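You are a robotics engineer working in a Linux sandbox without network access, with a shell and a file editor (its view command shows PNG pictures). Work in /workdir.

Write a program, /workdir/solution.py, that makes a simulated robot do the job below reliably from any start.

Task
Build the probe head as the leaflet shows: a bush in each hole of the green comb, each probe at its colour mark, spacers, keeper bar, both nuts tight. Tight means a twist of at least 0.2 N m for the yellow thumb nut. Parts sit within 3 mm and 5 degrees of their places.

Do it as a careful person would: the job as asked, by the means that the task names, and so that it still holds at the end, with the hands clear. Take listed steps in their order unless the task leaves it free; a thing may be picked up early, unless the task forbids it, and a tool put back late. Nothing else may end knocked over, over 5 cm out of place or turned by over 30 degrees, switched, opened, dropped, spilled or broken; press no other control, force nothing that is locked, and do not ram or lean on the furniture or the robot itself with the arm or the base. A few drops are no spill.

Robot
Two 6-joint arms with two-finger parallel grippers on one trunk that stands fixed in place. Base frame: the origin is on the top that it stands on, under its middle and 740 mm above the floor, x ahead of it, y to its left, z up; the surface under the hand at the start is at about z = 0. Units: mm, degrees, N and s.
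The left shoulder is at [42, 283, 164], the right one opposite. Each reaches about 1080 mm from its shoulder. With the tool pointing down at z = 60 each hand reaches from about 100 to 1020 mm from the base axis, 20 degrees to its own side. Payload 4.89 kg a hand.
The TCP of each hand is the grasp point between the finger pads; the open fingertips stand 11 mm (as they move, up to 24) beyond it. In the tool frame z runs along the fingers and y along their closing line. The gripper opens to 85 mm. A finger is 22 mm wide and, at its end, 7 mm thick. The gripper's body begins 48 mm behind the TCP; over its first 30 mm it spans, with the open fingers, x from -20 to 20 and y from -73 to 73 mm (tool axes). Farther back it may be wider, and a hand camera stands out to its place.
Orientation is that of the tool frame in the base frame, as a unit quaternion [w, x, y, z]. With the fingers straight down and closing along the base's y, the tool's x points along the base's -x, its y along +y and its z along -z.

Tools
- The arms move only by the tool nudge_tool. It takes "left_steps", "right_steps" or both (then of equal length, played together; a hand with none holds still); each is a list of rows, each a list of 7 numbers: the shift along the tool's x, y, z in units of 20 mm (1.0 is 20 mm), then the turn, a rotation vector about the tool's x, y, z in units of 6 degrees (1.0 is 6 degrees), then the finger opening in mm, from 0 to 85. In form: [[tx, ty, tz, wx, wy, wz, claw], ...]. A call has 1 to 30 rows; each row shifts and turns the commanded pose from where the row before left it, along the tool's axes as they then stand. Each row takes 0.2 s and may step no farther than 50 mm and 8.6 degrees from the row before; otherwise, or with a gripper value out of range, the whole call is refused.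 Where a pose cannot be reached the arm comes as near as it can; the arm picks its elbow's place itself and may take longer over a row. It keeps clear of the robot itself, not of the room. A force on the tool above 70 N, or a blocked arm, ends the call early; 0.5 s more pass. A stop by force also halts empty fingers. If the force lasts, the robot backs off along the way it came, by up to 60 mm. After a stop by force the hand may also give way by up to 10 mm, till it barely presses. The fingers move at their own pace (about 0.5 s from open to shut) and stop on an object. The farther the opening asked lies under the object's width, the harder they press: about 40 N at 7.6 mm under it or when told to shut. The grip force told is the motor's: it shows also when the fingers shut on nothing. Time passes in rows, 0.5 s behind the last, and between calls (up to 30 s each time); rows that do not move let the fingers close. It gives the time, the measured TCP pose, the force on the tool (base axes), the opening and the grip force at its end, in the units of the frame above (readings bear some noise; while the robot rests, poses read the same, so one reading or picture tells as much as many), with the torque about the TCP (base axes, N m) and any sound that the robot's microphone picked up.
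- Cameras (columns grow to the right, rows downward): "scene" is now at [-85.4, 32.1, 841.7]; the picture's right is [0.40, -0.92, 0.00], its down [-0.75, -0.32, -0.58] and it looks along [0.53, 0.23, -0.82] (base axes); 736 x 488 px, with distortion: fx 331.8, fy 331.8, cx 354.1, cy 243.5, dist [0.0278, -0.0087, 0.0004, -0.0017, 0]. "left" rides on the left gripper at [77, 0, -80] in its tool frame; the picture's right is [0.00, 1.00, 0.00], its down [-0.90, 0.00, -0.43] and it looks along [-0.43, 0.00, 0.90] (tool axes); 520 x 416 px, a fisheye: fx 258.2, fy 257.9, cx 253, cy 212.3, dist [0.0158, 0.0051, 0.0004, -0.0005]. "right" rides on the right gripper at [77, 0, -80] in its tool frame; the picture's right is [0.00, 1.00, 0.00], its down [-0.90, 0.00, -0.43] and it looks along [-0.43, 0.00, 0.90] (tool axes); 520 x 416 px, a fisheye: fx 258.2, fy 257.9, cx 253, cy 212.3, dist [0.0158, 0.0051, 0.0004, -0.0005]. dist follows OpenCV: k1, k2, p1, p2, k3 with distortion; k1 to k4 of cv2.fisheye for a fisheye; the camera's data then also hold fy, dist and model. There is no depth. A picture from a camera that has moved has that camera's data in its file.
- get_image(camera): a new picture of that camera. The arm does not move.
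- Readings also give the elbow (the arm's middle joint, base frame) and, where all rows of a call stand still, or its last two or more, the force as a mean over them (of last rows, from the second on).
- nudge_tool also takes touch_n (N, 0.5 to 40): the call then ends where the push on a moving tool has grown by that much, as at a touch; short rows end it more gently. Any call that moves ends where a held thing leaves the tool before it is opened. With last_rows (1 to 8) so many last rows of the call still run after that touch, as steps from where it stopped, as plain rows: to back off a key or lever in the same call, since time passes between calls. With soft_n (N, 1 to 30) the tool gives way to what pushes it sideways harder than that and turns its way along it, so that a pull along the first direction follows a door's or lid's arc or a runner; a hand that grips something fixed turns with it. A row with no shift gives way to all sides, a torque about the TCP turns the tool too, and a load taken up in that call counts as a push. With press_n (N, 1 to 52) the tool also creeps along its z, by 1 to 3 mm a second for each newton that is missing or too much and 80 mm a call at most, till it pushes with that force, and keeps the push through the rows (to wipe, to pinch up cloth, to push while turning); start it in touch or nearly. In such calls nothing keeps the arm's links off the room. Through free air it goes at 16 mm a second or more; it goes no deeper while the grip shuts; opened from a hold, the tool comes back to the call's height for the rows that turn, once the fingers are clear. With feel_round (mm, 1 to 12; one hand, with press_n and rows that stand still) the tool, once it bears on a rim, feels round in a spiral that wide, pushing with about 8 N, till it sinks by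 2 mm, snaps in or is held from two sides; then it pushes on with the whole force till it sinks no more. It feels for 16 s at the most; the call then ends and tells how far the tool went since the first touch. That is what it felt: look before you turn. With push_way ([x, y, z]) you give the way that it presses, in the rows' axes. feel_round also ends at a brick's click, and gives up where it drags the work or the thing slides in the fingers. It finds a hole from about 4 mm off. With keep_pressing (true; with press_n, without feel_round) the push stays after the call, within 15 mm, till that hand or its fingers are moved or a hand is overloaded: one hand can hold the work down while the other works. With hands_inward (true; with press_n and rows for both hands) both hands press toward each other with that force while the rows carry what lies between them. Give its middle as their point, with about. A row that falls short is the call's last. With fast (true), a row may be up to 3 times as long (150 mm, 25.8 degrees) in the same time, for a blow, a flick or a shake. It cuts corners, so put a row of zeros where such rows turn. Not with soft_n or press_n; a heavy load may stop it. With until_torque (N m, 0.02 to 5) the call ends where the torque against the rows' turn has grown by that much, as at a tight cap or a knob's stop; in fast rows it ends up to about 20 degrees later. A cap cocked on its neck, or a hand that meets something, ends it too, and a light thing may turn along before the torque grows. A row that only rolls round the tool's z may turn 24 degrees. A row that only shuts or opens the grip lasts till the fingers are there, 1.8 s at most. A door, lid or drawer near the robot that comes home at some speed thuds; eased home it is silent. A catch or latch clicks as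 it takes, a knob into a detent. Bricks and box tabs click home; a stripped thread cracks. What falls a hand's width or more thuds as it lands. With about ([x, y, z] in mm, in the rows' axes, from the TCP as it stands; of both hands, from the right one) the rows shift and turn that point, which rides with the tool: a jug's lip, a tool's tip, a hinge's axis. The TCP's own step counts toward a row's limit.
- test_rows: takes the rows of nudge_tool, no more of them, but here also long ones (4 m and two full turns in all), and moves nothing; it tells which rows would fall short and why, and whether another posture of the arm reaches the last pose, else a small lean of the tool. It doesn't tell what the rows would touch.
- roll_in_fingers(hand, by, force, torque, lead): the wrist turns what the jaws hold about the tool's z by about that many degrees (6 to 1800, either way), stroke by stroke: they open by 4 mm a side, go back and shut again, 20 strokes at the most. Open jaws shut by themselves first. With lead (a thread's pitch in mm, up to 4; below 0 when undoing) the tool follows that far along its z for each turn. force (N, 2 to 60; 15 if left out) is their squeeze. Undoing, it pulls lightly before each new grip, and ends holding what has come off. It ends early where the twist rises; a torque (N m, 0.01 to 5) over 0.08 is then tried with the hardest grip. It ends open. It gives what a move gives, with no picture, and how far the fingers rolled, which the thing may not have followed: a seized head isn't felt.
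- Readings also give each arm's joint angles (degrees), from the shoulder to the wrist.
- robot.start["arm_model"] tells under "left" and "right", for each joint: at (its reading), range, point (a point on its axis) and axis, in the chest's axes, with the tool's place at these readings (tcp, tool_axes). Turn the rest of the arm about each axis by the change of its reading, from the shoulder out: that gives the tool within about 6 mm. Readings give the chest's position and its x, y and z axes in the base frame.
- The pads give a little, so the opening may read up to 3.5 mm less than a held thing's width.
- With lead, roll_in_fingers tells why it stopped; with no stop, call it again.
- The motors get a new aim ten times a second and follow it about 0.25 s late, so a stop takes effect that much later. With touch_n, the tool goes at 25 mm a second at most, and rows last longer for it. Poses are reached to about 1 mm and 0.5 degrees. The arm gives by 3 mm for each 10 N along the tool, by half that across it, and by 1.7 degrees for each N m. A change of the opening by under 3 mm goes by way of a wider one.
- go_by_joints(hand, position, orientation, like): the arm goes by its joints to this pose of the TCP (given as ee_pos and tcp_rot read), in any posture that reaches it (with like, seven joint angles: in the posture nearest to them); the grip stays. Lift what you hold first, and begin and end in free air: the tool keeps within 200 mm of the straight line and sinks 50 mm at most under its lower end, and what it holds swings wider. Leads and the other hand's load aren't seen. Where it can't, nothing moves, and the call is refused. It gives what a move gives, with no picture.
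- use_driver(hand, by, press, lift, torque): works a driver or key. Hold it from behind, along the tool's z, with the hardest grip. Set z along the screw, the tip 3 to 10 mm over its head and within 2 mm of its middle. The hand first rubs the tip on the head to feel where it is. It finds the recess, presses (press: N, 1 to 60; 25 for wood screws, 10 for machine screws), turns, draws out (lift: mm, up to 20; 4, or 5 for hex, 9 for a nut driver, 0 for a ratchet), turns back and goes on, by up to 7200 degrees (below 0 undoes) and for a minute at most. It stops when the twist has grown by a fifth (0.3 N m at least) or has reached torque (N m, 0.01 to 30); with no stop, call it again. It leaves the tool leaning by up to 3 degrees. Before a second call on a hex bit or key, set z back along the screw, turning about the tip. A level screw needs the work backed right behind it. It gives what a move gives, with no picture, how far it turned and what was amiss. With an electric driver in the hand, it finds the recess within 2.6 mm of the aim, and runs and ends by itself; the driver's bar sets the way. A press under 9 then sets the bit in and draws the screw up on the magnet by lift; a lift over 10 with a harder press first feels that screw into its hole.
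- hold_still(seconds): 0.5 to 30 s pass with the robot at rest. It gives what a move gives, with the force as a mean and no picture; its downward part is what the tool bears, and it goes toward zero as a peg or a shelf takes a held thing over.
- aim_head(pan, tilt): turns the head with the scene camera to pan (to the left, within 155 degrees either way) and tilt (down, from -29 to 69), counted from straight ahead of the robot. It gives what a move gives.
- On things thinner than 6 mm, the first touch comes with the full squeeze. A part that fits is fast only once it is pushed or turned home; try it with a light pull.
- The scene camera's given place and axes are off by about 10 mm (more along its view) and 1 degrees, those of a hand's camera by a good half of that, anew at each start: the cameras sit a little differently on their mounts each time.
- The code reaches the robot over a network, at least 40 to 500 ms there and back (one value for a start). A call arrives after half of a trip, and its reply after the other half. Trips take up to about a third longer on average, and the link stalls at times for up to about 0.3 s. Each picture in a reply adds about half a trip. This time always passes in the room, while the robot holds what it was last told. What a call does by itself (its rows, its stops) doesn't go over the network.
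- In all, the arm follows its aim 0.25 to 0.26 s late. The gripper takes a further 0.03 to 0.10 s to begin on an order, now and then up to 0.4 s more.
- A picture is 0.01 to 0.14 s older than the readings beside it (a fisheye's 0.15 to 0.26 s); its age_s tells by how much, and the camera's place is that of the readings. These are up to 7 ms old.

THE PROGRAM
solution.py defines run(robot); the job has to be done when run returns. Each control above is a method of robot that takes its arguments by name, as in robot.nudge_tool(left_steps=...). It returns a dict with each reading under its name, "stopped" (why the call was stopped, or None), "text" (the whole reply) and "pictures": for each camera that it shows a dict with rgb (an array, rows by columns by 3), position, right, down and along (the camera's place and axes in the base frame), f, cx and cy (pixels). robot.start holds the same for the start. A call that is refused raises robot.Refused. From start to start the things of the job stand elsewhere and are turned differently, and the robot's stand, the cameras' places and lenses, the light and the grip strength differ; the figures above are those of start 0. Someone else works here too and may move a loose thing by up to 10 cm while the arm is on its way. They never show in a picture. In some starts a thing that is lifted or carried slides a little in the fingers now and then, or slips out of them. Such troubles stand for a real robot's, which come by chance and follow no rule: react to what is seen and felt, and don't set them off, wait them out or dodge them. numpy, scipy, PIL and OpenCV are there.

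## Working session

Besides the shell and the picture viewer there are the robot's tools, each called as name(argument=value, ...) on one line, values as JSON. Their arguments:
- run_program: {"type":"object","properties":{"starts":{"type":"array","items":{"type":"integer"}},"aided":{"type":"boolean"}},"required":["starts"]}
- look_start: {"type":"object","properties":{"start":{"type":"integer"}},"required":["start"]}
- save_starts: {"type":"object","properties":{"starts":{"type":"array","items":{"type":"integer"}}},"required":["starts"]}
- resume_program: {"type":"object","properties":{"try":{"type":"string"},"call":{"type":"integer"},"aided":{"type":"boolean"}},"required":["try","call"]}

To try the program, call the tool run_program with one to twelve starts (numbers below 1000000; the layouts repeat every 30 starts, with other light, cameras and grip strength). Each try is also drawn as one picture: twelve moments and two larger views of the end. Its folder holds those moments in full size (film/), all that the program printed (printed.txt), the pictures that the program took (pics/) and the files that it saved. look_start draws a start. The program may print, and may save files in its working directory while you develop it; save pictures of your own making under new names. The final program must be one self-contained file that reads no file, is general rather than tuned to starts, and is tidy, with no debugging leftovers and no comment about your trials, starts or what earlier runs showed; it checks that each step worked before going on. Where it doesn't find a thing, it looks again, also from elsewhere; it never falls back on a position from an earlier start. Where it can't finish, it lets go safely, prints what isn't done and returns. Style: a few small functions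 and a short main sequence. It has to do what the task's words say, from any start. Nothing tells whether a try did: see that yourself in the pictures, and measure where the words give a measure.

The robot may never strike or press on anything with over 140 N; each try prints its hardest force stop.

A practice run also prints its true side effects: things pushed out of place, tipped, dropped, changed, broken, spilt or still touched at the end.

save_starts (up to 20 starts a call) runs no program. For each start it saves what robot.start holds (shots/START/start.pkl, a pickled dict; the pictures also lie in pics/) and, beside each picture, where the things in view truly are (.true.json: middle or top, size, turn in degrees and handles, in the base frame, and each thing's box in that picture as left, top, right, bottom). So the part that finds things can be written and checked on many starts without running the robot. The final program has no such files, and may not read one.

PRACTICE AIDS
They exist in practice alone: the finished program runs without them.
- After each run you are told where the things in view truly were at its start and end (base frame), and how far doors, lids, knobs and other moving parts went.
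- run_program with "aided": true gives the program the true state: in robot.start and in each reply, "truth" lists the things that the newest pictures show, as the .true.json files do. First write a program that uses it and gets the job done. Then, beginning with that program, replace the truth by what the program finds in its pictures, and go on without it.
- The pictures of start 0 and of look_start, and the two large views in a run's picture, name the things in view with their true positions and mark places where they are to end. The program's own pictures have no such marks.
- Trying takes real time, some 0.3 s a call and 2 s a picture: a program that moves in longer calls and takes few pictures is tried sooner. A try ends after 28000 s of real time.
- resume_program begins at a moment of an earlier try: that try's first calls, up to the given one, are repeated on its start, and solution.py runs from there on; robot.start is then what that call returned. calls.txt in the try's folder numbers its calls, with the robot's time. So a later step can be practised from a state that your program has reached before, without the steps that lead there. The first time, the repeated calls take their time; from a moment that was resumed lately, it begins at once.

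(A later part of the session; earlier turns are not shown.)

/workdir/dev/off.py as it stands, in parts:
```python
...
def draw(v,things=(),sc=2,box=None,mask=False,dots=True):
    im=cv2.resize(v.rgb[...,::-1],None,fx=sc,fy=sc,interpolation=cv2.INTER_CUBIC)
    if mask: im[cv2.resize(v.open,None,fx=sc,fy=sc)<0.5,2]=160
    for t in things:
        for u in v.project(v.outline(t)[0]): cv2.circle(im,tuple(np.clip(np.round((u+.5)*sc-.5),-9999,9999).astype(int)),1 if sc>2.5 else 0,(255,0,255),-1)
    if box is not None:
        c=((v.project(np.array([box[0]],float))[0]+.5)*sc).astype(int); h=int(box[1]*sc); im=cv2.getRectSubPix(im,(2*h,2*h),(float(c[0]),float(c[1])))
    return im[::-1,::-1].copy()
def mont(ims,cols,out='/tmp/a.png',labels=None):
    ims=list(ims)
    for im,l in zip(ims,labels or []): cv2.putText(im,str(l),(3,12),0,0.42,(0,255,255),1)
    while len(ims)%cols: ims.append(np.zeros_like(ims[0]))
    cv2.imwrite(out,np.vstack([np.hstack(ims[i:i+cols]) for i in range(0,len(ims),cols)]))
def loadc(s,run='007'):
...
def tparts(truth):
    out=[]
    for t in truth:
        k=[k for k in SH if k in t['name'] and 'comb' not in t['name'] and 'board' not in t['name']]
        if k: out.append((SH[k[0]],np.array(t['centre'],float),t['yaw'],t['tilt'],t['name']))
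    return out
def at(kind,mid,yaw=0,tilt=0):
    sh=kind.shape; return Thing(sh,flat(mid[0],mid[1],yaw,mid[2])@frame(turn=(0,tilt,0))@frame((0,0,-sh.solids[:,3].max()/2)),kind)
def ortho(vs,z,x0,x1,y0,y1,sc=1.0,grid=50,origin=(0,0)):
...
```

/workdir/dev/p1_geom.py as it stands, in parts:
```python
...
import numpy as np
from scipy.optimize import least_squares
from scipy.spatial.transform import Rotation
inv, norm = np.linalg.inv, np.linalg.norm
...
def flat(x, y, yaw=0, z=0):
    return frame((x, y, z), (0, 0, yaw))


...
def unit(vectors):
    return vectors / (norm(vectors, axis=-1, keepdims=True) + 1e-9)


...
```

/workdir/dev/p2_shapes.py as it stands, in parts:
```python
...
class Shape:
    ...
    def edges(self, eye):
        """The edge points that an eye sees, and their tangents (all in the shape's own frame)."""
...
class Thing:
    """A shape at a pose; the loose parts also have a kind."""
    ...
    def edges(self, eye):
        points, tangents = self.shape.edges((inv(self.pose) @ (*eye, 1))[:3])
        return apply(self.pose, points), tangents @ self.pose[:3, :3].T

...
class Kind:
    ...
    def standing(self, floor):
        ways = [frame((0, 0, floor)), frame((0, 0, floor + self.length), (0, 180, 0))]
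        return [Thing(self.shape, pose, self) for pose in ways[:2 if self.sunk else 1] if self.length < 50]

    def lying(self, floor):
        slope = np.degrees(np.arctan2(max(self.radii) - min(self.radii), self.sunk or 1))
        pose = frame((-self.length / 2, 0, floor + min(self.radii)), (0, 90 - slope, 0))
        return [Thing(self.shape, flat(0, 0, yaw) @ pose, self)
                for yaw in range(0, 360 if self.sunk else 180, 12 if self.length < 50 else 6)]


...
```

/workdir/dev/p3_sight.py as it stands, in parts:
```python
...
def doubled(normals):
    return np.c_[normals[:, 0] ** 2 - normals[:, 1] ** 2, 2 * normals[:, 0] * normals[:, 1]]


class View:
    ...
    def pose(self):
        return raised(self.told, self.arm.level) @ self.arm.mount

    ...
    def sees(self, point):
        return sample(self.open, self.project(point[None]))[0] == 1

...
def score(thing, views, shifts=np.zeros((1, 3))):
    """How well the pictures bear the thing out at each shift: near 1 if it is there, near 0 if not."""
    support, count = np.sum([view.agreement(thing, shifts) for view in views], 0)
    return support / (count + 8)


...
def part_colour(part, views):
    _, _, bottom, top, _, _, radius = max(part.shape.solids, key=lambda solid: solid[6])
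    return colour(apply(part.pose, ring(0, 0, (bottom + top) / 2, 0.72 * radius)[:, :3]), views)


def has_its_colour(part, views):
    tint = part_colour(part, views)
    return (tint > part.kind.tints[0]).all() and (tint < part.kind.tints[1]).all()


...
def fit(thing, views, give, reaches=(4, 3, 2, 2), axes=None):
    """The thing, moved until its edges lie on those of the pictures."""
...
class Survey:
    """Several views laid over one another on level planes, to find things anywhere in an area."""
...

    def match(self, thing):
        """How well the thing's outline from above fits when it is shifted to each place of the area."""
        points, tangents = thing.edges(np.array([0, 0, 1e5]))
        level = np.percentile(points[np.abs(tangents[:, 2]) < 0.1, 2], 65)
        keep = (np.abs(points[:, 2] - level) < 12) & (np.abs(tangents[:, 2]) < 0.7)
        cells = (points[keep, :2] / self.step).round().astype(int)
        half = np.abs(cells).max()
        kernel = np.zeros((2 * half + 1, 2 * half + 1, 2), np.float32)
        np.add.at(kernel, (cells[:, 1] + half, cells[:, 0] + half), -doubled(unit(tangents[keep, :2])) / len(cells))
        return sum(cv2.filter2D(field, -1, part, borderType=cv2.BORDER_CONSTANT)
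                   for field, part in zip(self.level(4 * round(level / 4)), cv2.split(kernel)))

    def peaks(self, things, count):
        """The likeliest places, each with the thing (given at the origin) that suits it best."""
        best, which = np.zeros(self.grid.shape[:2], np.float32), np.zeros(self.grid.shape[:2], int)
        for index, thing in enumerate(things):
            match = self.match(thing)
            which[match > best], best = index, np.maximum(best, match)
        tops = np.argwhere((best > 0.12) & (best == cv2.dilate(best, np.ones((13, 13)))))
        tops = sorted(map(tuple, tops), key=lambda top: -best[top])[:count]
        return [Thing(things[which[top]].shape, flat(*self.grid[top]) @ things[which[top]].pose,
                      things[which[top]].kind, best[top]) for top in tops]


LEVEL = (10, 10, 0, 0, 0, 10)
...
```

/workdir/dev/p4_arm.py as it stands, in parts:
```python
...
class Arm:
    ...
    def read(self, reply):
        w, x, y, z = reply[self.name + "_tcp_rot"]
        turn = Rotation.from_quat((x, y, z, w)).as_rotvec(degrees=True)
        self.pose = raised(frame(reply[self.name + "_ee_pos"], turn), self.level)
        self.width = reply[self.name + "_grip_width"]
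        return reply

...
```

```bash
cd /workdir; cat dev/data1.py dev/t_survey.py dev/pr.sh
```

```text
CAMERA = frame((77, 0, -80), (0, -25.5, 0)) @ frame(turn=(0, 0, 90))
class View:
    def __init__(self, picture, arm, held):
        axes = Rotation.from_matrix(np.transpose([picture[k] for k in ("right", "down", "along")]))
        self.told = frame(picture["position"], axes.as_rotvec(degrees=True)); self.tool = self.told @ inv(CAMERA); self.pic=picture
STATION = Shape([box(0,0,0,54,55,85), box(130,65,0,240,50,170), box(-45,-400,0,135,125,195), box(400,0,0,900,80,1500)])
BLUE = Shape([box(0,0,0,38,55,85)])
def clearance(arm,tool,opening,things):
    pts=apply(raised(tool,3),hand_shape(opening).skin(12)); h,_=arm.wrist(tool)
    return min(min(t.gap(pts).min(),t.gap(h).min()-60) for t in things)
def options(arm,pos,things,opening,pitches=(0,-20,-35,-45),yaws=range(0,360,15)):
    out=[]
    for pitch in pitches:
        for yaw in yaws:
            T=tool_pose(pos,yaw,pitch); h,j7=arm.wrist(T)
            if abs(j7)>165 or not 240<arm.reach(h[0])<915: continue
            out.append((abs(pitch)+0.05*abs(j7),yaw,pitch,T))
    out.sort(key=lambda o:o[0])
    return [o for o in out if clearance(arm,o[3],opening,things)>3.5]
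def go(arm,T,h=190,**k):
    ok=arm.move(*arm.route(T,h),settle=2,**k)
    if not ok: dbg('SHORT',arm.name,T[:3,3],attitude(T))
def snap(arm,tag): TAG[0]=tag; v=arm.look(); TAG[0]=''; return v
def over(arm,x,y,z=330):
    yaw=arm.heading(np.array([x,y])); return tool_pose((*(np.array([x,y])+36*along(yaw)),z-105),yaw,-25)
def calib(arm,comb):
    h=arm.heading(comb[:3,3])
    for dy,p,z in ((-70,0,165),(0,-25,150),(70,0,165),(0,10,190)):
        go(arm,tool_pose((*(comb[:2,3]+(-20 if p<0 else 0)*along(h)),z),h+dy,p),150); snap(arm,'calib')
def run(robot):
    L,R=Arm(robot,'left'),Arm(robot,'right')
    truth={}
    def note(rep):
        for t in rep.get('truth') or []: truth[(t['name'],tuple(np.round(np.array(t['centre'][:2])/15)))]=t
    note(robot.start)
    c=[t for t in truth.values() if 'comb' in t['name']][0]; comb=flat(*c['centre'][:2],c['yaw'])
    go(R,tool_pose((330,20,280),100),300); snap(R,'first')
    calib(R,comb)
    for x,y in ((380,260),(300,80),(330,-110),(260,-270),(180,-90)): go(R,over(R,x,y)); v=snap(R,'survey'); note(_LOG[-1][2])
    red=np.array([t['centre'] for t in truth.values() if 'probe' in t['name'] and 'comb' not in t['name']]); st=red.mean(0)
    things=[Thing(STATION,flat(st[0],st[1])),Thing(COMB,comb)]
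    def visit(arm,pos,tag):
        op=options(arm,pos,things,40); done=[]
        tests=0
        for cost,yaw,pitch,T in op:
            if done and abs(wrap(yaw-done[0]))<55: continue
            tests+=1
            if tests>14: break
            if arm.can_reach(*arm.route(raised(T,60),190),T):
                go(arm,raised(T,60),130 if done else 190,opening=60); snap(arm,tag); done.append(yaw); dbg(tag,np.array(pos),'r %.0f'%arm.reach(np.array(pos)),yaw,pitch,'tests',tests)
                if len(done)==2: break
            else: dbg('   no',yaw,pitch,_LOG[-1][2]['text'][:150])
        if not done: dbg('NO POSE',tag,pos,len(op))
    nuts=[]
    for name,kw,rep in _LOG:
        if kw.get('tag')=='survey':
            p=rep['pictures']['right']; hsv=cv2.cvtColor(cv2.imdecode(p['rgb'],1),cv2.COLOR_RGB2HSV)
            m=((hsv[...,0]>18)&(hsv[...,0]<36)&(hsv[...,1]>130)&(hsv[...,2]>70)).astype(np.uint8)
            n,l,s,cc=cv2.connectedComponentsWithStats(m)
            for i in range(1,n):
                if s[i,4]<200: continue
                d=(cc[i]-(p['cx'],p['cy']))/p['f']; t=norm(d); r=np.array([p['right'],p['down'],p['along']]).T@np.r_[d/t*np.sin(t),np.cos(t)]
                P=p['position']+r*(14-p['position'][2])/r[2]
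                if P[0]<st[0]+50 and P[1]<100 and all(norm(P-q)>25 for q in nuts): nuts.append(P)
    dbg('nuts',nuts)
    for P in nuts[:2]: visit(R,(P[0],P[1],30),'nut')
    for t in list(truth.values()):
        if 'spacer' in t['name']: visit(R,np.array(t['centre'])+(0,0,24),'spacer')
    for t in sorted([t for t in truth.values() if 'contact' in t['name']],key=lambda t:t['centre'])[2:4]: visit(R,np.array(t['centre'])+(0,0,30),'probe')
    def good(T):
        s=apply(T,np.array([[x,0,0] for x in np.linspace(-128,128,9)]))
        return L.reach(s).min()>250 and L.reach(s[1:-1]).min()>275 and s[:,0].min()>90 and R.reach(s).max()<870 and R.reach(s).min()>280
    if not good(comb):
        loose=[np.array(t['centre']) for t in truth.values() if 'bush' in t['name'] or 'spacer' in t['name']]+nuts
        mat=Thing(STATION.plus([box(-41,-41,0,8,99,149)]),things[0].pose); sk=COMB.skin(20); best=None
        for cost,dx,dy,da in sorted((np.hypot(dx,dy)+1.5*abs(da),dx,dy,da) for dx in range(-150,151,10) for dy in range(-150,151,10) for da in range(-60,61,10)):
            T=flat(comb[0,3]+dx,comb[1,3]+dy,c['yaw']+da)
            if good(T) and mat.gap(apply(T,sk)).min()>15 and all(Thing(COMB,flat(comb[0,3]+dx*f,comb[1,3]+dy*f,c['yaw']+da*f)).gap(np.array(loose)).min()>(50 if f==1 else 22) for f in (.25,.5,.75,1)): best=T; break
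        dbg('move',dx,dy,da,best is not None)
        if best is None: return
        for yaw in sorted((c['yaw'],c['yaw']+180),key=lambda a:abs(wrap(a-R.heading(comb[:3,3])))):
            A=tool_pose((*comb[:2,3],64),yaw); B=best@inv(comb)@A
            R.opening=66
            if R.can_reach(*R.route(A,190),raised(A,12),raised(B,12),B): break
            dbg('   no',yaw,_LOG[-1][2]['text'][:200])
        else: return
        go(R,raised(A,30),opening=66); R.move(A,touch_n=5); R.grip(0); dbg('width',R.width)
        R.move(raised(A,12),pace=4); R.move(raised(B,12),pace=12); R.move(raised(B,-4),pace=3,touch_n=15); R.grip(66); R.move(raised(B,110),settle=2); snap(R,'moved')
        comb=best; things[1].pose=best
    go(R,tool_pose((420,-400,300),0),250)
    calib(L,comb)
    for x,y in ((350,280),(310,450),(400,450),(350,620)): go(L,over(L,x,y)); snap(L,'survey'); note(_LOG[-1][2])
    bar=[t for t in truth.values() if 'bar' in t['name']][0]
    things.append(Thing(BLUE,flat(*bar['centre'][:2],bar['yaw']+90)@flat(100,-40)))
    bs=sorted([t for t in truth.values() if 'bush' in t['name']],key=lambda t:-t['tilt'])
    for t in bs[:3]+bs[-1:]: visit(L,np.array(t['centre'])+(0,0,35),'bush')
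    for arm in (L,R):
        if arm is R: go(L,tool_pose((480,300,420),0),250)
        op=options(arm,(*bar['centre'][:2],42),things,46,yaws=(bar['yaw'],bar['yaw']+180),pitches=(0,-15,-30,-45,15))
        for cost,yaw,pitch,T in op:
            ok=arm.can_reach(*arm.route(raised(T,60),190),T); dbg('bar',arm.name,yaw,pitch,_LOG[-1][2]['text'][:200])
            if ok: go(arm,raised(T,60),opening=60); snap(arm,'bar'); break
        else: continue
        break
    if arm is L:
        go(L,tool_pose((230,780,330),80),250); go(R,tool_pose((*comb[:2,3],165),R.heading(comb[:3,3]))); snap(R,'end')
exec(open('/workdir/dev/off.py').read())
rows=[];ims=[];lab=[]
for s in (0,1,5,6,10,12,16,3):
    arms,views,log=loadc(s); truth={}
    for r in log:
        for p in tparts(r[2].get('truth') or []): truth[p[0].name,tuple(p[1])]=p
    truth=list(truth.values())
    for n,rack,kind,area in (('right',PROBE_RACK,PROBE,((60,-470),(480,150))),('left',BUSH_RACK,BUSH,((150,150),(560,730)))):
        vs=[v for v in views if v.tag=='survey' and v.arm.name==n]
        vs=[v for i,v in enumerate(vs) if all(norm(v.pose[:3,3]-w.pose[:3,3])>20 for w in vs[:i])]
        if n=='right' and len(vs)<4: vs+=views[:1]
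        r=find_flat(rack,0,vs,*area); fx=[r,tcomb([v for v in views if v.tag=='calib' and v.arm.name==n][0].truth)]
        if n=='left': fx.append(find_flat(BAR,18,vs,*area))
        t=time.time(); ps=find_parts(Survey(vs,*area),[kind.seated(r.pose@flat(x,y,0,rack.solids[0,3])) for x,y in SEATS],fx,(0,8)); out=[]
        for f in ps:
            d=min([(norm((f.pose@(0,0,f.kind.length/2,1))[:3]-p[1])) for p in truth if p[0] is f.kind]+[99])
            tag='' if d<5 or (f.kind is NUT and f.score>.7) else '!'; tilt=np.degrees(np.arccos(f.pose[2,2]))
            out.append('%s%s%s%.2f'%(tag,f.kind.name[0],'L' if tilt>45 else '',f.score)); rows.append((f.kind.name,tag,*f.tint))
            if (tag and f.score>.5) or (not tag and f.score<.62 and f.kind is not PROBE):
                v=max(vs,key=lambda v:v.sees(f.middle)*unit(v.pose[:3,3]-f.middle)[2]); ims.append(draw(v,[f],3,(f.middle,25))); lab.append(f'{s} '+out[-1])
        miss=[(p[0].name,p[1],p[3]) for p in truth if (p[1][1]<150)==(n=='right') and not any(f.kind is p[0] and norm((f.pose@(0,0,f.kind.length/2,1))[:3]-p[1])<5 for f in ps)]
        print(s,n[0],'%.0fs'%(time.time()-t),' '.join(out),'MISS',[m for m in miss if m[0]!="probe"],sum(m[0]=="probe" for m in miss))
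mont(ims[:30],10,labels=lab)
for k in ('bush','probe','spacer','nut'):
    a=np.array([r[2:] for r in rows if r[0]==k and r[1]=='']); print(k,len(a),a.min(0),np.median(a,0),a.max(0))

#!/bin/bash
# pr.sh run pattern
grep -v '^ *$' $1/printed.txt | grep -v '^\.\.\.\.' | sed -e 's/  */ /g' -e 's/np.float64//g' -e 's/ hand would fall short: row[ ,0-9]*//' | cut -c1-${2:-170}
```

View /workdir/start0/pics/000_scene.png

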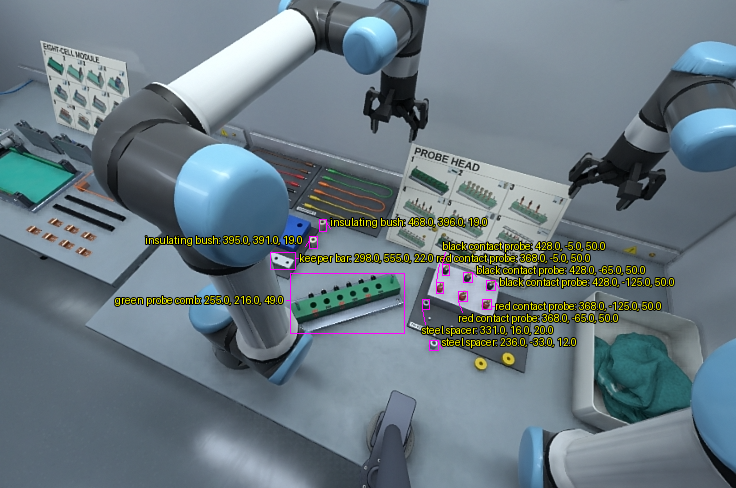

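```bash
cd /workdir; ls runs shots/0 shots/0/pics runs/007_start0 runs/007_start0/film; cat shots/0/pics/*scene.true.json | head -c 3500
```

```text
runs:
002_start0
003_start7
004_start37
004_start7
005_start0
005_start37
005_start6
005_start7
006_start37
006_start67
006_start7
007_start0
007_start1
007_start10
007_start12
007_start16
007_start19
007_start3
007_start5
007_start6

runs/007_start0:
calls.txt
film
film.png
log.pkl
pics
printed.txt
solution.py

runs/007_start0/film:
00_0s.png
01_15s.png
02_26s.png
03_47s.png
04_63s.png
05_77s.png
06_97s.png
07_114s.png
08_130s.png
09_154s.png
10_176s.png
11_198s.png

shots/0:
pics
start.pkl

shots/0/pics:
000_left.json
000_left.png
000_left.true.json
000_right.json
000_right.png
000_right.true.json
000_scene.json
000_scene.png
000_scene.true.json
{"time_s": 0.0, "things": [{"name": "green probe comb", "centre": [255.0, 216.0, 49.0], "size": [296.0, 100.0, 98.0], "yaw": -49.0, "tilt": 0, "foot_top_z": [0.0, 98.0], "box": [290, 273, 404, 333]}, {"name": "insulating bush", "centre": [368.0, 575.0, 29.0], "size": [24.0, 24.0, 38.0], "yaw": -90.0, "tilt": 0, "foot_top_z": [10.0, 48.0]}, {"name": "red contact probe", "centre": [368.0, -5.0, 50.0], "size": [17.0, 17.0, 80.0], "yaw": -90.0, "tilt": 0, "foot_top_z": [10.0, 90.0], "box": [436, 282, 443, 293]}, {"name": "insulating bush", "centre": [368.0, 515.0, 29.0], "size": [24.0, 24.0, 38.0], "yaw": -90.0, "tilt": 0, "foot_top_z": [10.0, 48.0]}, {"name": "black contact probe", "centre": [428.0, -5.0, 50.0], "size": [17.0, 17.0, 80.0], "yaw": -90.0, "tilt": 0, "foot_top_z": [10.0, 90.0], "box": [442, 264, 449, 275]}, {"name": "insulating bush", "centre": [395.0, 391.0, 19.0], "size": [24.0, 24.0, 38.0], "yaw": -128.0, "tilt": 0, "foot_top_z": [0.0, 38.0], "box": [309, 236, 317, 248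]}, {"name": "red contact probe", "centre": [368.0, -65.0, 50.0], "size": [17.0, 17.0, 80.0], "yaw": -90.0, "tilt": 0, "foot_top_z": [10.0, 90.0], "box": [458, 291, 467, 301]}, {"name": "insulating bush", "centre": [487.0, 615.0, 19.0], "size": [24.0, 24.0, 38.0], "yaw": -148.0, "tilt": 0, "foot_top_z": [0.0, 38.0]}, {"name": "black contact probe", "centre": [428.0, -65.0, 50.0], "size": [17.0, 17.0, 80.0], "yaw": -90.0, "tilt": 0, "foot_top_z": [10.0, 90.0], "box": [463, 272, 472, 282]}, {"name": "insulating bush", "centre": [428.0, 515.0, 29.0], "size": [24.0, 24.0, 38.0], "yaw": -90.0, "tilt": 0, "foot_top_z": [10.0, 48.0]}, {"name": "red contact probe", "centre": [368.0, -125.0, 50.0], "size": [17.0, 17.0, 80.0], "yaw": -90.0, "tilt": 0, "foot_top_z": [10.0, 90.0], "box": [482, 299, 491, 309]}, {"name": "insulating bush", "centre": [468.0, 396.0, 19.0], "size": [24.0, 24.0, 38.0], "yaw": -79.0, "tilt": 0, "foot_top_z": [0.0, 38.0], "box": [319, 219, 326, 231]}, {"name": "black contact probe", "centre": [428.0, -125.0, 50.0], "size": [17.0, 17.0, 80.0], "yaw": -90.0, "tilt": 0, "foot_top_z": [10.0, 90.0], "box": [486, 280, 495, 290]}, {"name": "keeper bar", "centre": [298.0, 555.0, 22.0], "size": [284.0, 30.0, 8.0], "yaw": -90.0, "tilt": 0, "foot_top_z": [18.0, 26.0], "box": [270, 252, 295, 269]}, {"name": "steel spacer", "centre": [331.0, 16.0, 20.0], "size": [18.0, 18.0, 24.0], "yaw": -5.0, "tilt": 0, "foot_top_z": [8.0, 32.0], "box": [422, 299, 429, 309]}, {"name": "steel spacer", "centre": [236.0, -33.0, 12.0], "size": [18.0, 18.0, 24.0], "yaw": 174.0, "tilt": 0, "foot_top_z": [0.0, 24.0], "box": [429, 340, 438, 350]}]}
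```

```bash
cd /workdir; cat > /tmp/o.py <<'E'
exec(open('/workdir/dev/off.py').read())
ims=[]
for s in (5,10,12,6):
    arms,views,log=loadc(s)
    vs=[v for v in views if v.tag in('survey','first')]
    ims.append(ortho(vs,10,60,600,-450,750,0.75,100))
mont(ims,2,labels=[5,10,12,6])
E
python /tmp/o.py
```

```text
(no output)
```

View /tmp/a.png

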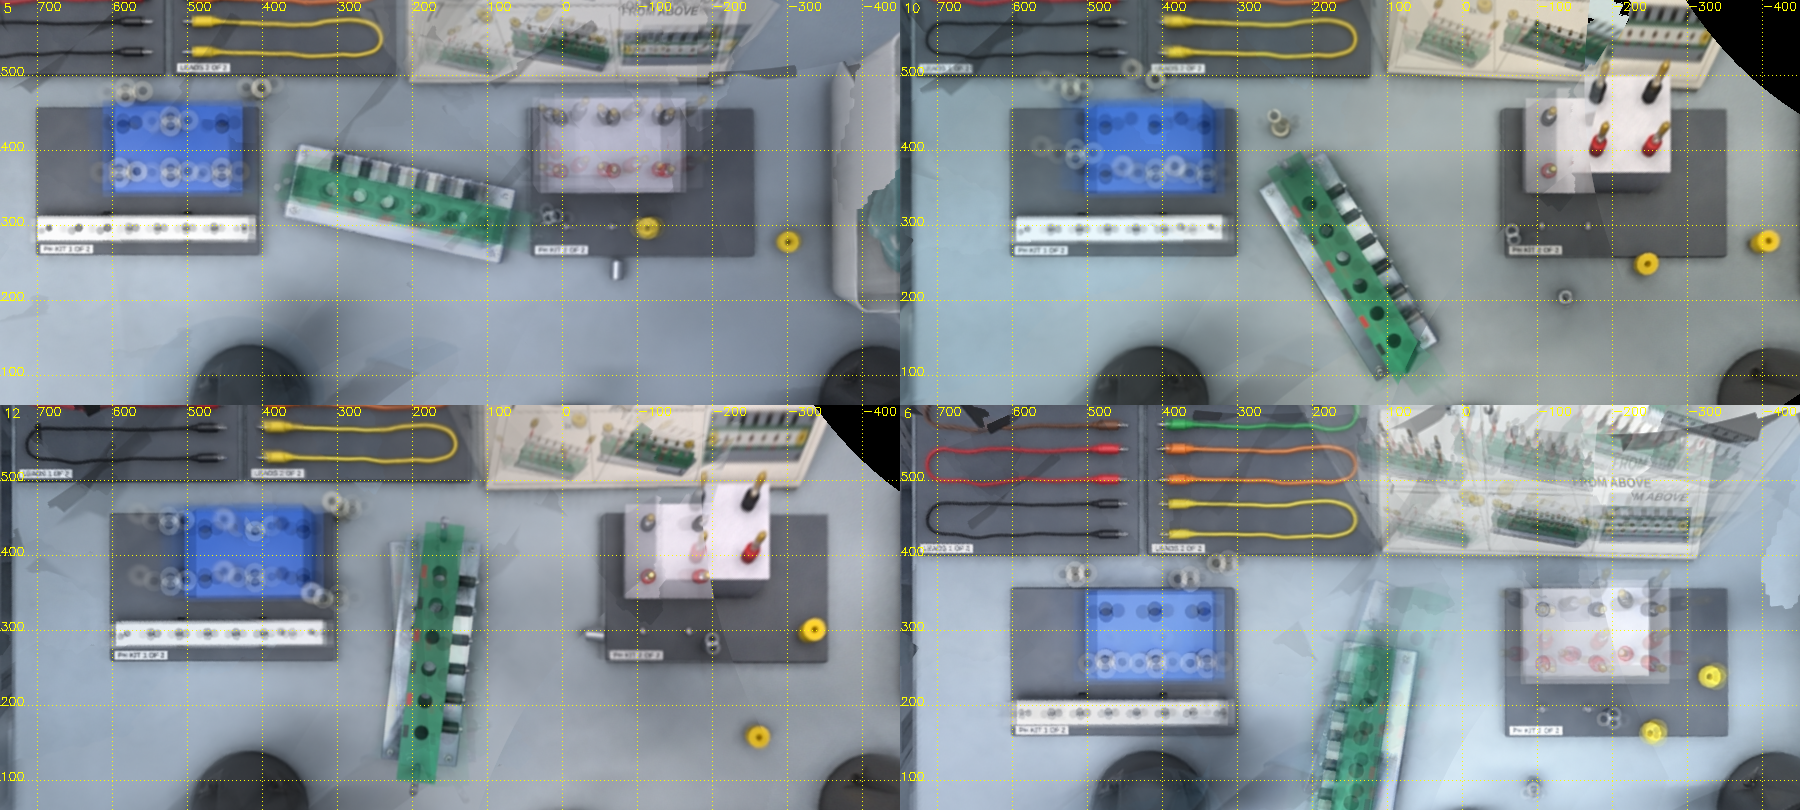

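```bash
cd /workdir; cat > /tmp/o.py <<'E'
exec(open('/workdir/dev/off.py').read())
ims=[];lab=[]
for s,n,nm in ((5,'right','spacer'),(12,'right','spacer'),(10,'left','bush')):
    arms,views,log=loadc(s); truth={}
    for r in log:
        for p in tparts(r[2].get('truth') or []): truth[p[0].name,tuple(p[1])]=p
    for p in truth.values():
        if p[0].name==nm and p[3]>45:
            print(s,p[1:],)
            vs=[v for v in views if v.tag in('survey',nm) and v.arm.name==n and v.sees(p[1])]
            sv=[v for v in vs if v.tag=='survey']
            S=Survey(sv,p[1][:2]-60,p[1][:2]+60)
            k=p[0]
            gs=S.peaks(k.lying(0) if p[3]<135 else k.standing(0),4)
            for g in gs: print('  ',g.middle,g.score,part_colour(g,sv),has_its_colour(g,sv), g.pose[:3,2])
            g=min(gs,key=lambda g:norm(g.middle-p[1])); f=fit(g,sv,(3,3,2,5,5,10),(3,3,2,2)); print('   fit',f.middle,f.score,f.pose[:3,2],len(sv))
            for v in vs[:6]: ims.append(draw(v,[f],4,(f.middle,28))); lab.append(f'{s} {v.tag}')
mont(ims,6,labels=lab)
E
python /tmp/o.py
```

```text
5 (array([241., -71.,   8.]), 88.0, 90, 'steel spacer')
   [244.75 -73.5    9.  ] 0.50763875 [0.04 0.   0.11] True [0.1  0.99 0.  ]
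   [ 269.75 -123.5     9.  ] 0.50363076 [ 0.04  0.   -0.28] True [0.98 0.21 0.  ]
   [264.75 -22.25   9.  ] 0.49548355 [ 0.06 -0.03  0.32] True [-0.1   0.99  0.  ]
   [ 269.75 -112.25    9.  ] 0.49032778 [ 0.04  0.   -0.27] True [1. 0. 0.]
   fit [244.66 -74.16  12.57] 0.2891126169729999 [0.15 0.99 0.07] 4
12 (array([294., -42.,   8.]), -6.0, 90, 'steel spacer')
   [264.   -68.25   9.  ] 0.5115348 [ 0.07 -0.03  0.29] True [-0.98  0.21  0.  ]
   [264.   -95.75   9.  ] 0.46871227 [ 0.07 -0.02  0.21] True [1. 0. 0.]
   [291.5  -45.75   9.  ] 0.46041694 [ 0.05 -0.01  0.16] True [1. 0. 0.]
   [274. -42.   9.] 0.44900915 [ 0.03 -0.    0.02] True [0.1  0.99 0.  ]
   fit [290.51 -46.08   7.84] 0.23226176314851654 [ 0.99  0.09 -0.13] 1
10 (array([431., 243.,  19.]), -68.0, 180, 'insulating bush')
   [433.5  239.25  19.  ] 0.46059448 [ 0.09 -0.12 -0.11] True [ 0.  0. -1.]
   [431.   259.25  19.  ] 0.27765453 [ 0.02 -0.01 -0.14] True [ 0.  0. -1.]
   [421.  260.5  19. ] 0.27060372 [ 0.06 -0.09 -0.15] True [0. 0. 1.]
   [373.5  199.25  19.  ] 0.1938869 [-0.42 -0.2  -0.01] False [0. 0. 1.]
   fit [430.93 242.81  19.54] 0.6549939261931508 [ 0.01 -0.01 -1.  ] 4
```

View /tmp/a.png

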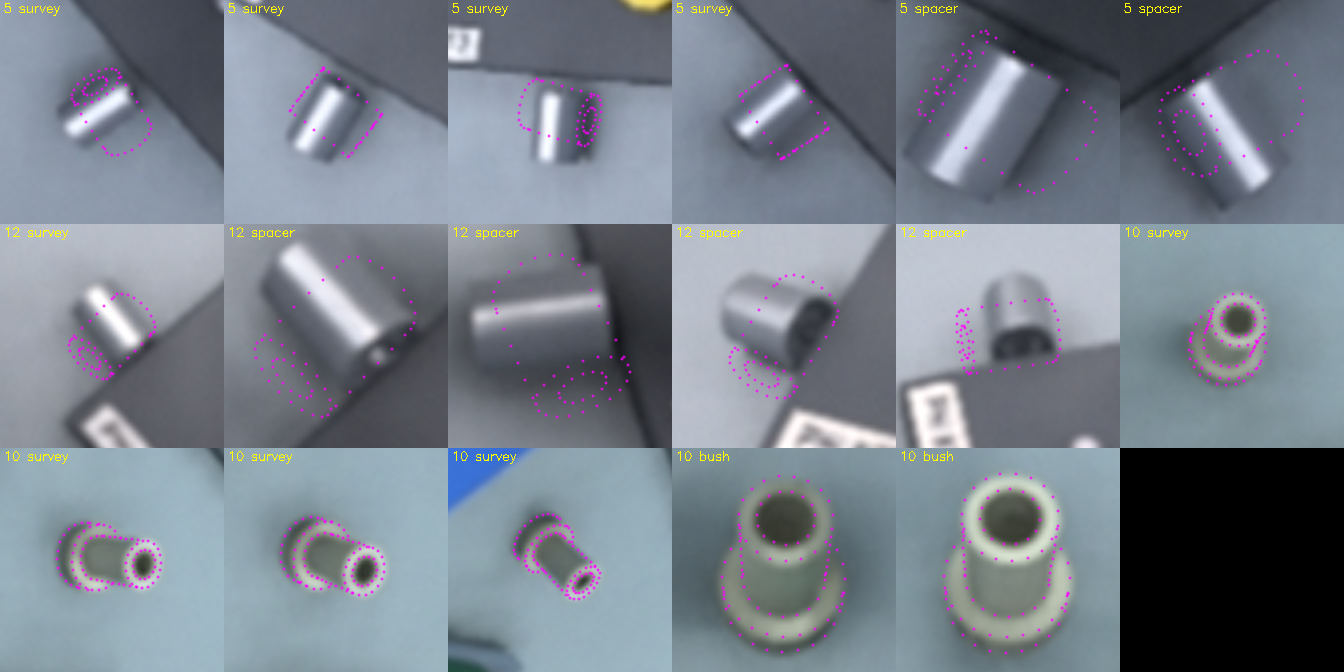

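```bash
cd /workdir; python - <<'E'
s=open('dev/p3_sight.py').read()
a=s.index('    def match(self, thing):'); b=s.index('LEVEL = ')
s=s[:a]+'''    def match(self, thing):
        """How well the thing's outline from above fits, lengthwise and crosswise, at each place of the area."""
        points, tangents = thing.edges(np.array([0, 0, 1e5]))
        level = np.percentile(points[np.abs(tangents[:, 2]) < 0.1, 2], 65)
        keep = (np.abs(points[:, 2] - level) < 12) & (np.abs(tangents[:, 2]) < 0.7)
        crosswise, product = np.abs(tangents @ thing.pose[:3, 1]) > 0.7, 1
        for group in (keep & crosswise, keep & ~crosswise):
            cells = (points[group, :2] / self.step).round().astype(int)
            half = np.abs(cells).max()
            kernel = np.zeros((2 * half + 1, 2 * half + 1, 2), np.float32)
            np.add.at(kernel, (cells[:, 1] + half, cells[:, 0] + half), -doubled(unit(tangents[group, :2])) / len(cells))
            product = product * sum(cv2.filter2D(field, -1, part, borderType=cv2.BORDER_CONSTANT)
                                    for field, part in zip(self.level(4 * round(level / 4)), cv2.split(kernel))).clip(0)
        return np.sqrt(product)

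    def peaks(self, things, count):
        """The likeliest places for the things (given at the origin, each turned a little more than the last)."""
        matches = np.array([self.match(thing) for thing in things])
        tops = np.argwhere((matches > 0.12) & (matches == maximum_filter(matches, (5, 9, 9), mode="wrap")))
        return [Thing(things[i].shape, flat(*self.grid[row, column]) @ things[i].pose, things[i].kind, matches[i, row, column])
                for i, row, column in tops[np.argsort(-matches[tuple(tops.T)])[:count]]]


'''+s[b:]
open('dev/p3_sight.py','w').write(s)
s=open('dev/p1_geom.py').read()
s=s.replace("from scipy.optimize","from scipy.ndimage import maximum_filter\nfrom scipy.optimize")
open('dev/p1_geom.py','w').write(s)
E
cat > /tmp/o.py <<'E'
exec(open('/workdir/dev/off.py').read())
ims=[];lab=[]
for s,n,nm in ((5,'right','spacer'),(12,'right','spacer'),(10,'left','bush'),(1,'left','bush'),(16,'left','bush')):
    arms,views,log=loadc(s); truth={}
    area=((60,-470),(480,150)) if n=='right' else ((150,150),(560,730))
    for r in log:
        for p in tparts(r[2].get('truth') or []): truth[p[0].name,tuple(p[1])]=p
    for p in truth.values():
        if p[0].name==nm and p[3]>45:
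            print(s,p[1:],)
            sv=[v for v in views if v.tag=='survey' and v.arm.name==n]
            sv=[v for i,v in enumerate(sv) if all(norm(v.pose[:3,3]-w.pose[:3,3])>20 for w in sv[:i])]
            S=Survey(sv,*area); k=p[0]; t=time.time()
            gs=S.peaks(k.lying(0) if p[3]<135 else k.standing(0),200); print(' t',time.time()-t,len(gs),gs[0].score)
            sv=[v for v in sv if v.sees(p[1])]
            fs=[]
            for i,g in enumerate(gs):
                if norm(g.middle-p[1])<7:
                    f=fit(g,sv,(3,3,2,5,5,10),(3,3,2,2)); fs.append(f); print('  ',i,g.middle,'%.2f'%g.score,'%.2f'%score(g,sv)[0],g.pose[:3,2],'fit',f.middle,'%.2f'%f.score,f.pose[:3,2])
            f=max(fs,key=lambda f:f.score)
            vs=[v for v in views if v.tag==nm and v.arm.name==n and v.sees(p[1]) and norm(v.pose[:3,3]-p[1])<215]
            for v in vs[:2]:
                f2=fit(f,[v],(3,3,1,2,2,10),(4,3,2,2)); print('     close',f2.middle,'%.2f'%f2.score,f2.pose[:3,2]); ims.append(draw(v,[f2],3,(f.middle,40))); lab.append(f'{s} {v.tag}')
mont(ims,6,labels=lab)
E
python /tmp/o.py
```

```text
5 (array([241., -71.,   8.]), 88.0, 90, 'steel spacer')
 t 1.265594720840454 200 0.54613924
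   8 [241.25 -75.     9.  ] 0.40 0.46 [1. 0. 0.] fit [240.61 -76.58  11.33] 0.39 [ 1.   -0.05 -0.04]
     close [241.12 -77.35  10.75] 0.48 [ 1.   -0.04 -0.04]
     close [239.9  -76.46  11.21] 0.40 [ 1.   -0.09  0.01]
12 (array([294., -42.,   8.]), -6.0, 90, 'steel spacer')
 t 1.2050025463104248 200 0.5156623
   13 [295.   -41.25   9.  ] 0.42 0.44 [-0.1   0.99  0.  ] fit [293.75 -42.71   9.14] 0.48 [0.04 0.99 0.13]
     close [293.94 -42.72   9.33] 0.34 [0.08 0.99 0.08]
     close [293.64 -42.88   9.26] 0.48 [0.11 0.99 0.03]
10 (array([431., 243.,  19.]), -68.0, 180, 'insulating bush')
 t 0.5861353874206543 104 0.8744029
   9 [432.5  241.25  19.  ] 0.44 0.59 [ 0.  0. -1.] fit [430.99 242.72  19.1 ] 0.65 [ 0.01 -0.02 -1.  ]
     close [430.46 243.2   19.25] 0.75 [ 0.01 -0.   -1.  ]
     close [430.38 243.06  19.06] 0.79 [-0. -0. -1.]
1 (array([426., 538.,  10.]), 151.0, 82, 'insulating bush')
 t 2.7390377521514893 200 0.465142
   1 [421.1  541.14  10.69] 0.45 0.38 [0.8  0.58 0.14] fit [424.66 537.79  11.47] 0.62 [0.75 0.65 0.12]
   86 [421.4  535.11  10.69] 0.27 0.17 [-0.8  -0.58  0.14] fit [422.24 536.12   8.96] 0.18 [-0.8  -0.59  0.14]
     close [425.24 538.44  10.33] 0.68 [0.74 0.65 0.15]
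     close [424.78 538.1   11.24] 0.76 [0.75 0.66 0.11]
1 (array([418., 280.,  10.]), 99.0, 82, 'insulating bush')
 t 2.727418899536133 200 0.465142
   73 [417.35 284.89  10.69] 0.28 0.25 [0.8  0.58 0.14] fit [416.26 285.28  13.92] 0.20 [0.85 0.52 0.05]
   181 [419.98 278.94  10.69] 0.21 0.15 [ 0.1  -0.98  0.14] fit [420.47 279.59  10.68] 0.15 [ 0.13 -0.98  0.11]
     close [417.11 284.81  13.58] 0.21 [0.9  0.44 0.05]
     close [416.26 284.82  13.12] 0.02 [0.86 0.51 0.06]
16 (array([397., 356.,  10.]), 140.0, 82, 'insulating bush')
 t 1.4936926364898682 200 0.51072925
   1 [391.15 358.58  10.69] 0.50 0.36 [0.49 0.86 0.14] fit [394.23 358.14   9.76] 0.50 [0.45 0.88 0.14]
   101 [392.56 355.18  10.69] 0.25 0.20 [-0.31 -0.94  0.14] fit [391.62 355.38  13.05] 0.26 [-0.38 -0.92  0.1 ]
     close [394.06 357.53  10.09] 0.51 [0.41 0.9  0.14]
     close [394.13 357.93   8.86] 0.48 [0.39 0.91 0.16]
```

View /tmp/a.png

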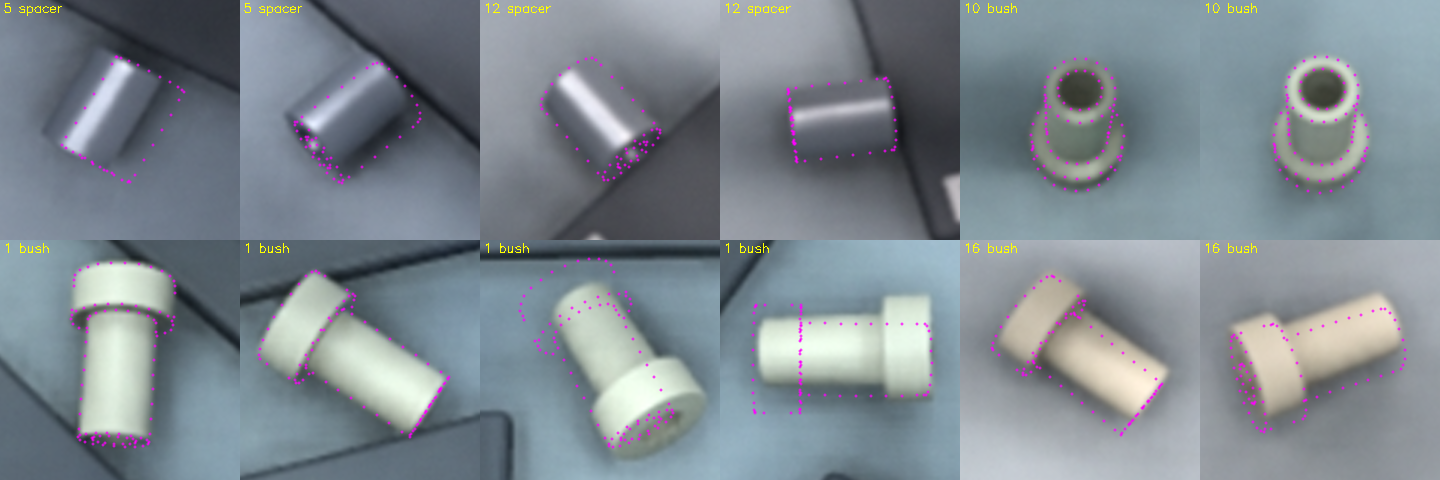

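```bash
cd /workdir; cat > /tmp/o.py <<'E'
exec(open('/workdir/dev/off.py').read())
def ef(image,noise=None,s2=2.0,al=1.0,post=0.8,pw=1):
    smooth = cv2.GaussianBlur(image, None, 0.7)
    dx, dy = (cv2.Sobel(smooth, -1, *order, scale=1 / 8) for order in ((1, 0), (0, 1)))
    field = np.dstack([(dx * dx - dy * dy).sum(2), (2 * dx * dy).sum(2), (dx * dx + dy * dy).sum(2)])
    field = cv2.GaussianBlur(field, None, 0.6)
    noise = noise or float(np.sqrt(np.percentile(field[20:250, 80:-80, 2], 25)))
    st=np.sqrt(field[...,2]); 
    ridge=(st-al*cv2.GaussianBlur(st,None,s2)).clip(0)
    w=ridge/(ridge+pw*noise)
    return cv2.GaussianBlur(field[..., :2]/(field[...,2:]+1e-9)*w[...,None],None,post)*1.3, noise
def ef2(image,noise=None,post=0.8):
    smooth = cv2.GaussianBlur(image, None, 0.7)
    dx, dy = (cv2.Sobel(smooth, -1, *order, scale=1 / 8) for order in ((1, 0), (0, 1)))
    field = np.dstack([(dx * dx - dy * dy).sum(2), (2 * dx * dy).sum(2), (dx * dx + dy * dy).sum(2)])
    field = cv2.GaussianBlur(field, None, 0.6)
    noise = noise or float(np.sqrt(np.percentile(field[20:250, 80:-80, 2], 25)))
    st=np.sqrt(field[...,2]); a=np.arctan2(field[...,1],field[...,0])/2
    g=np.indices(st.shape)[::-1].transpose(1,2,0).astype(np.float32); n=np.dstack([np.cos(a),np.sin(a)])*2
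    ridge=(st-np.maximum(cv2.remap(st,g+n,None,1),cv2.remap(st,g-n,None,1))).clip(0)
    w=ridge/(ridge+noise)
    return cv2.GaussianBlur(field[..., :2]/(field[...,2:]+1e-9)*w[...,None],None,post)*1.5, noise
ims=[]
for s,n,nm in ((5,'right','spacer'),(12,'right','spacer'),(16,'left','bush')):
    arms,views,log=loadc(s); truth={}
    for r in log:
        for p in tparts(r[2].get('truth') or []): truth[p[0].name,tuple(p[1])]=p
    for p in truth.values():
        if p[0].name==nm and p[3]>45:
            vs=[v for v in views if v.tag==nm and v.arm.name==n and v.sees(p[1]) and norm(v.pose[:3,3]-p[1])<215][:1]+[v for v in views if v.tag=='survey' and v.arm.name==n and v.sees(p[1])][:1]
            for v in vs:
                rgb=v.rgb; ims.append(draw(v,[],2.5,(p[1],36)))
                for f in (edge_field,ef,ef2):
                    v.rgb=np.repeat((norm(f(v.image)[0],axis=-1).clip(0,1)*255).astype(np.uint8)[...,None],3,2); ims.append(draw(v,[],2.5,(p[1],36)))
                v.rgb=rgb
mont(ims,8)
E
python /tmp/o.py
```

```text
(no output)
```

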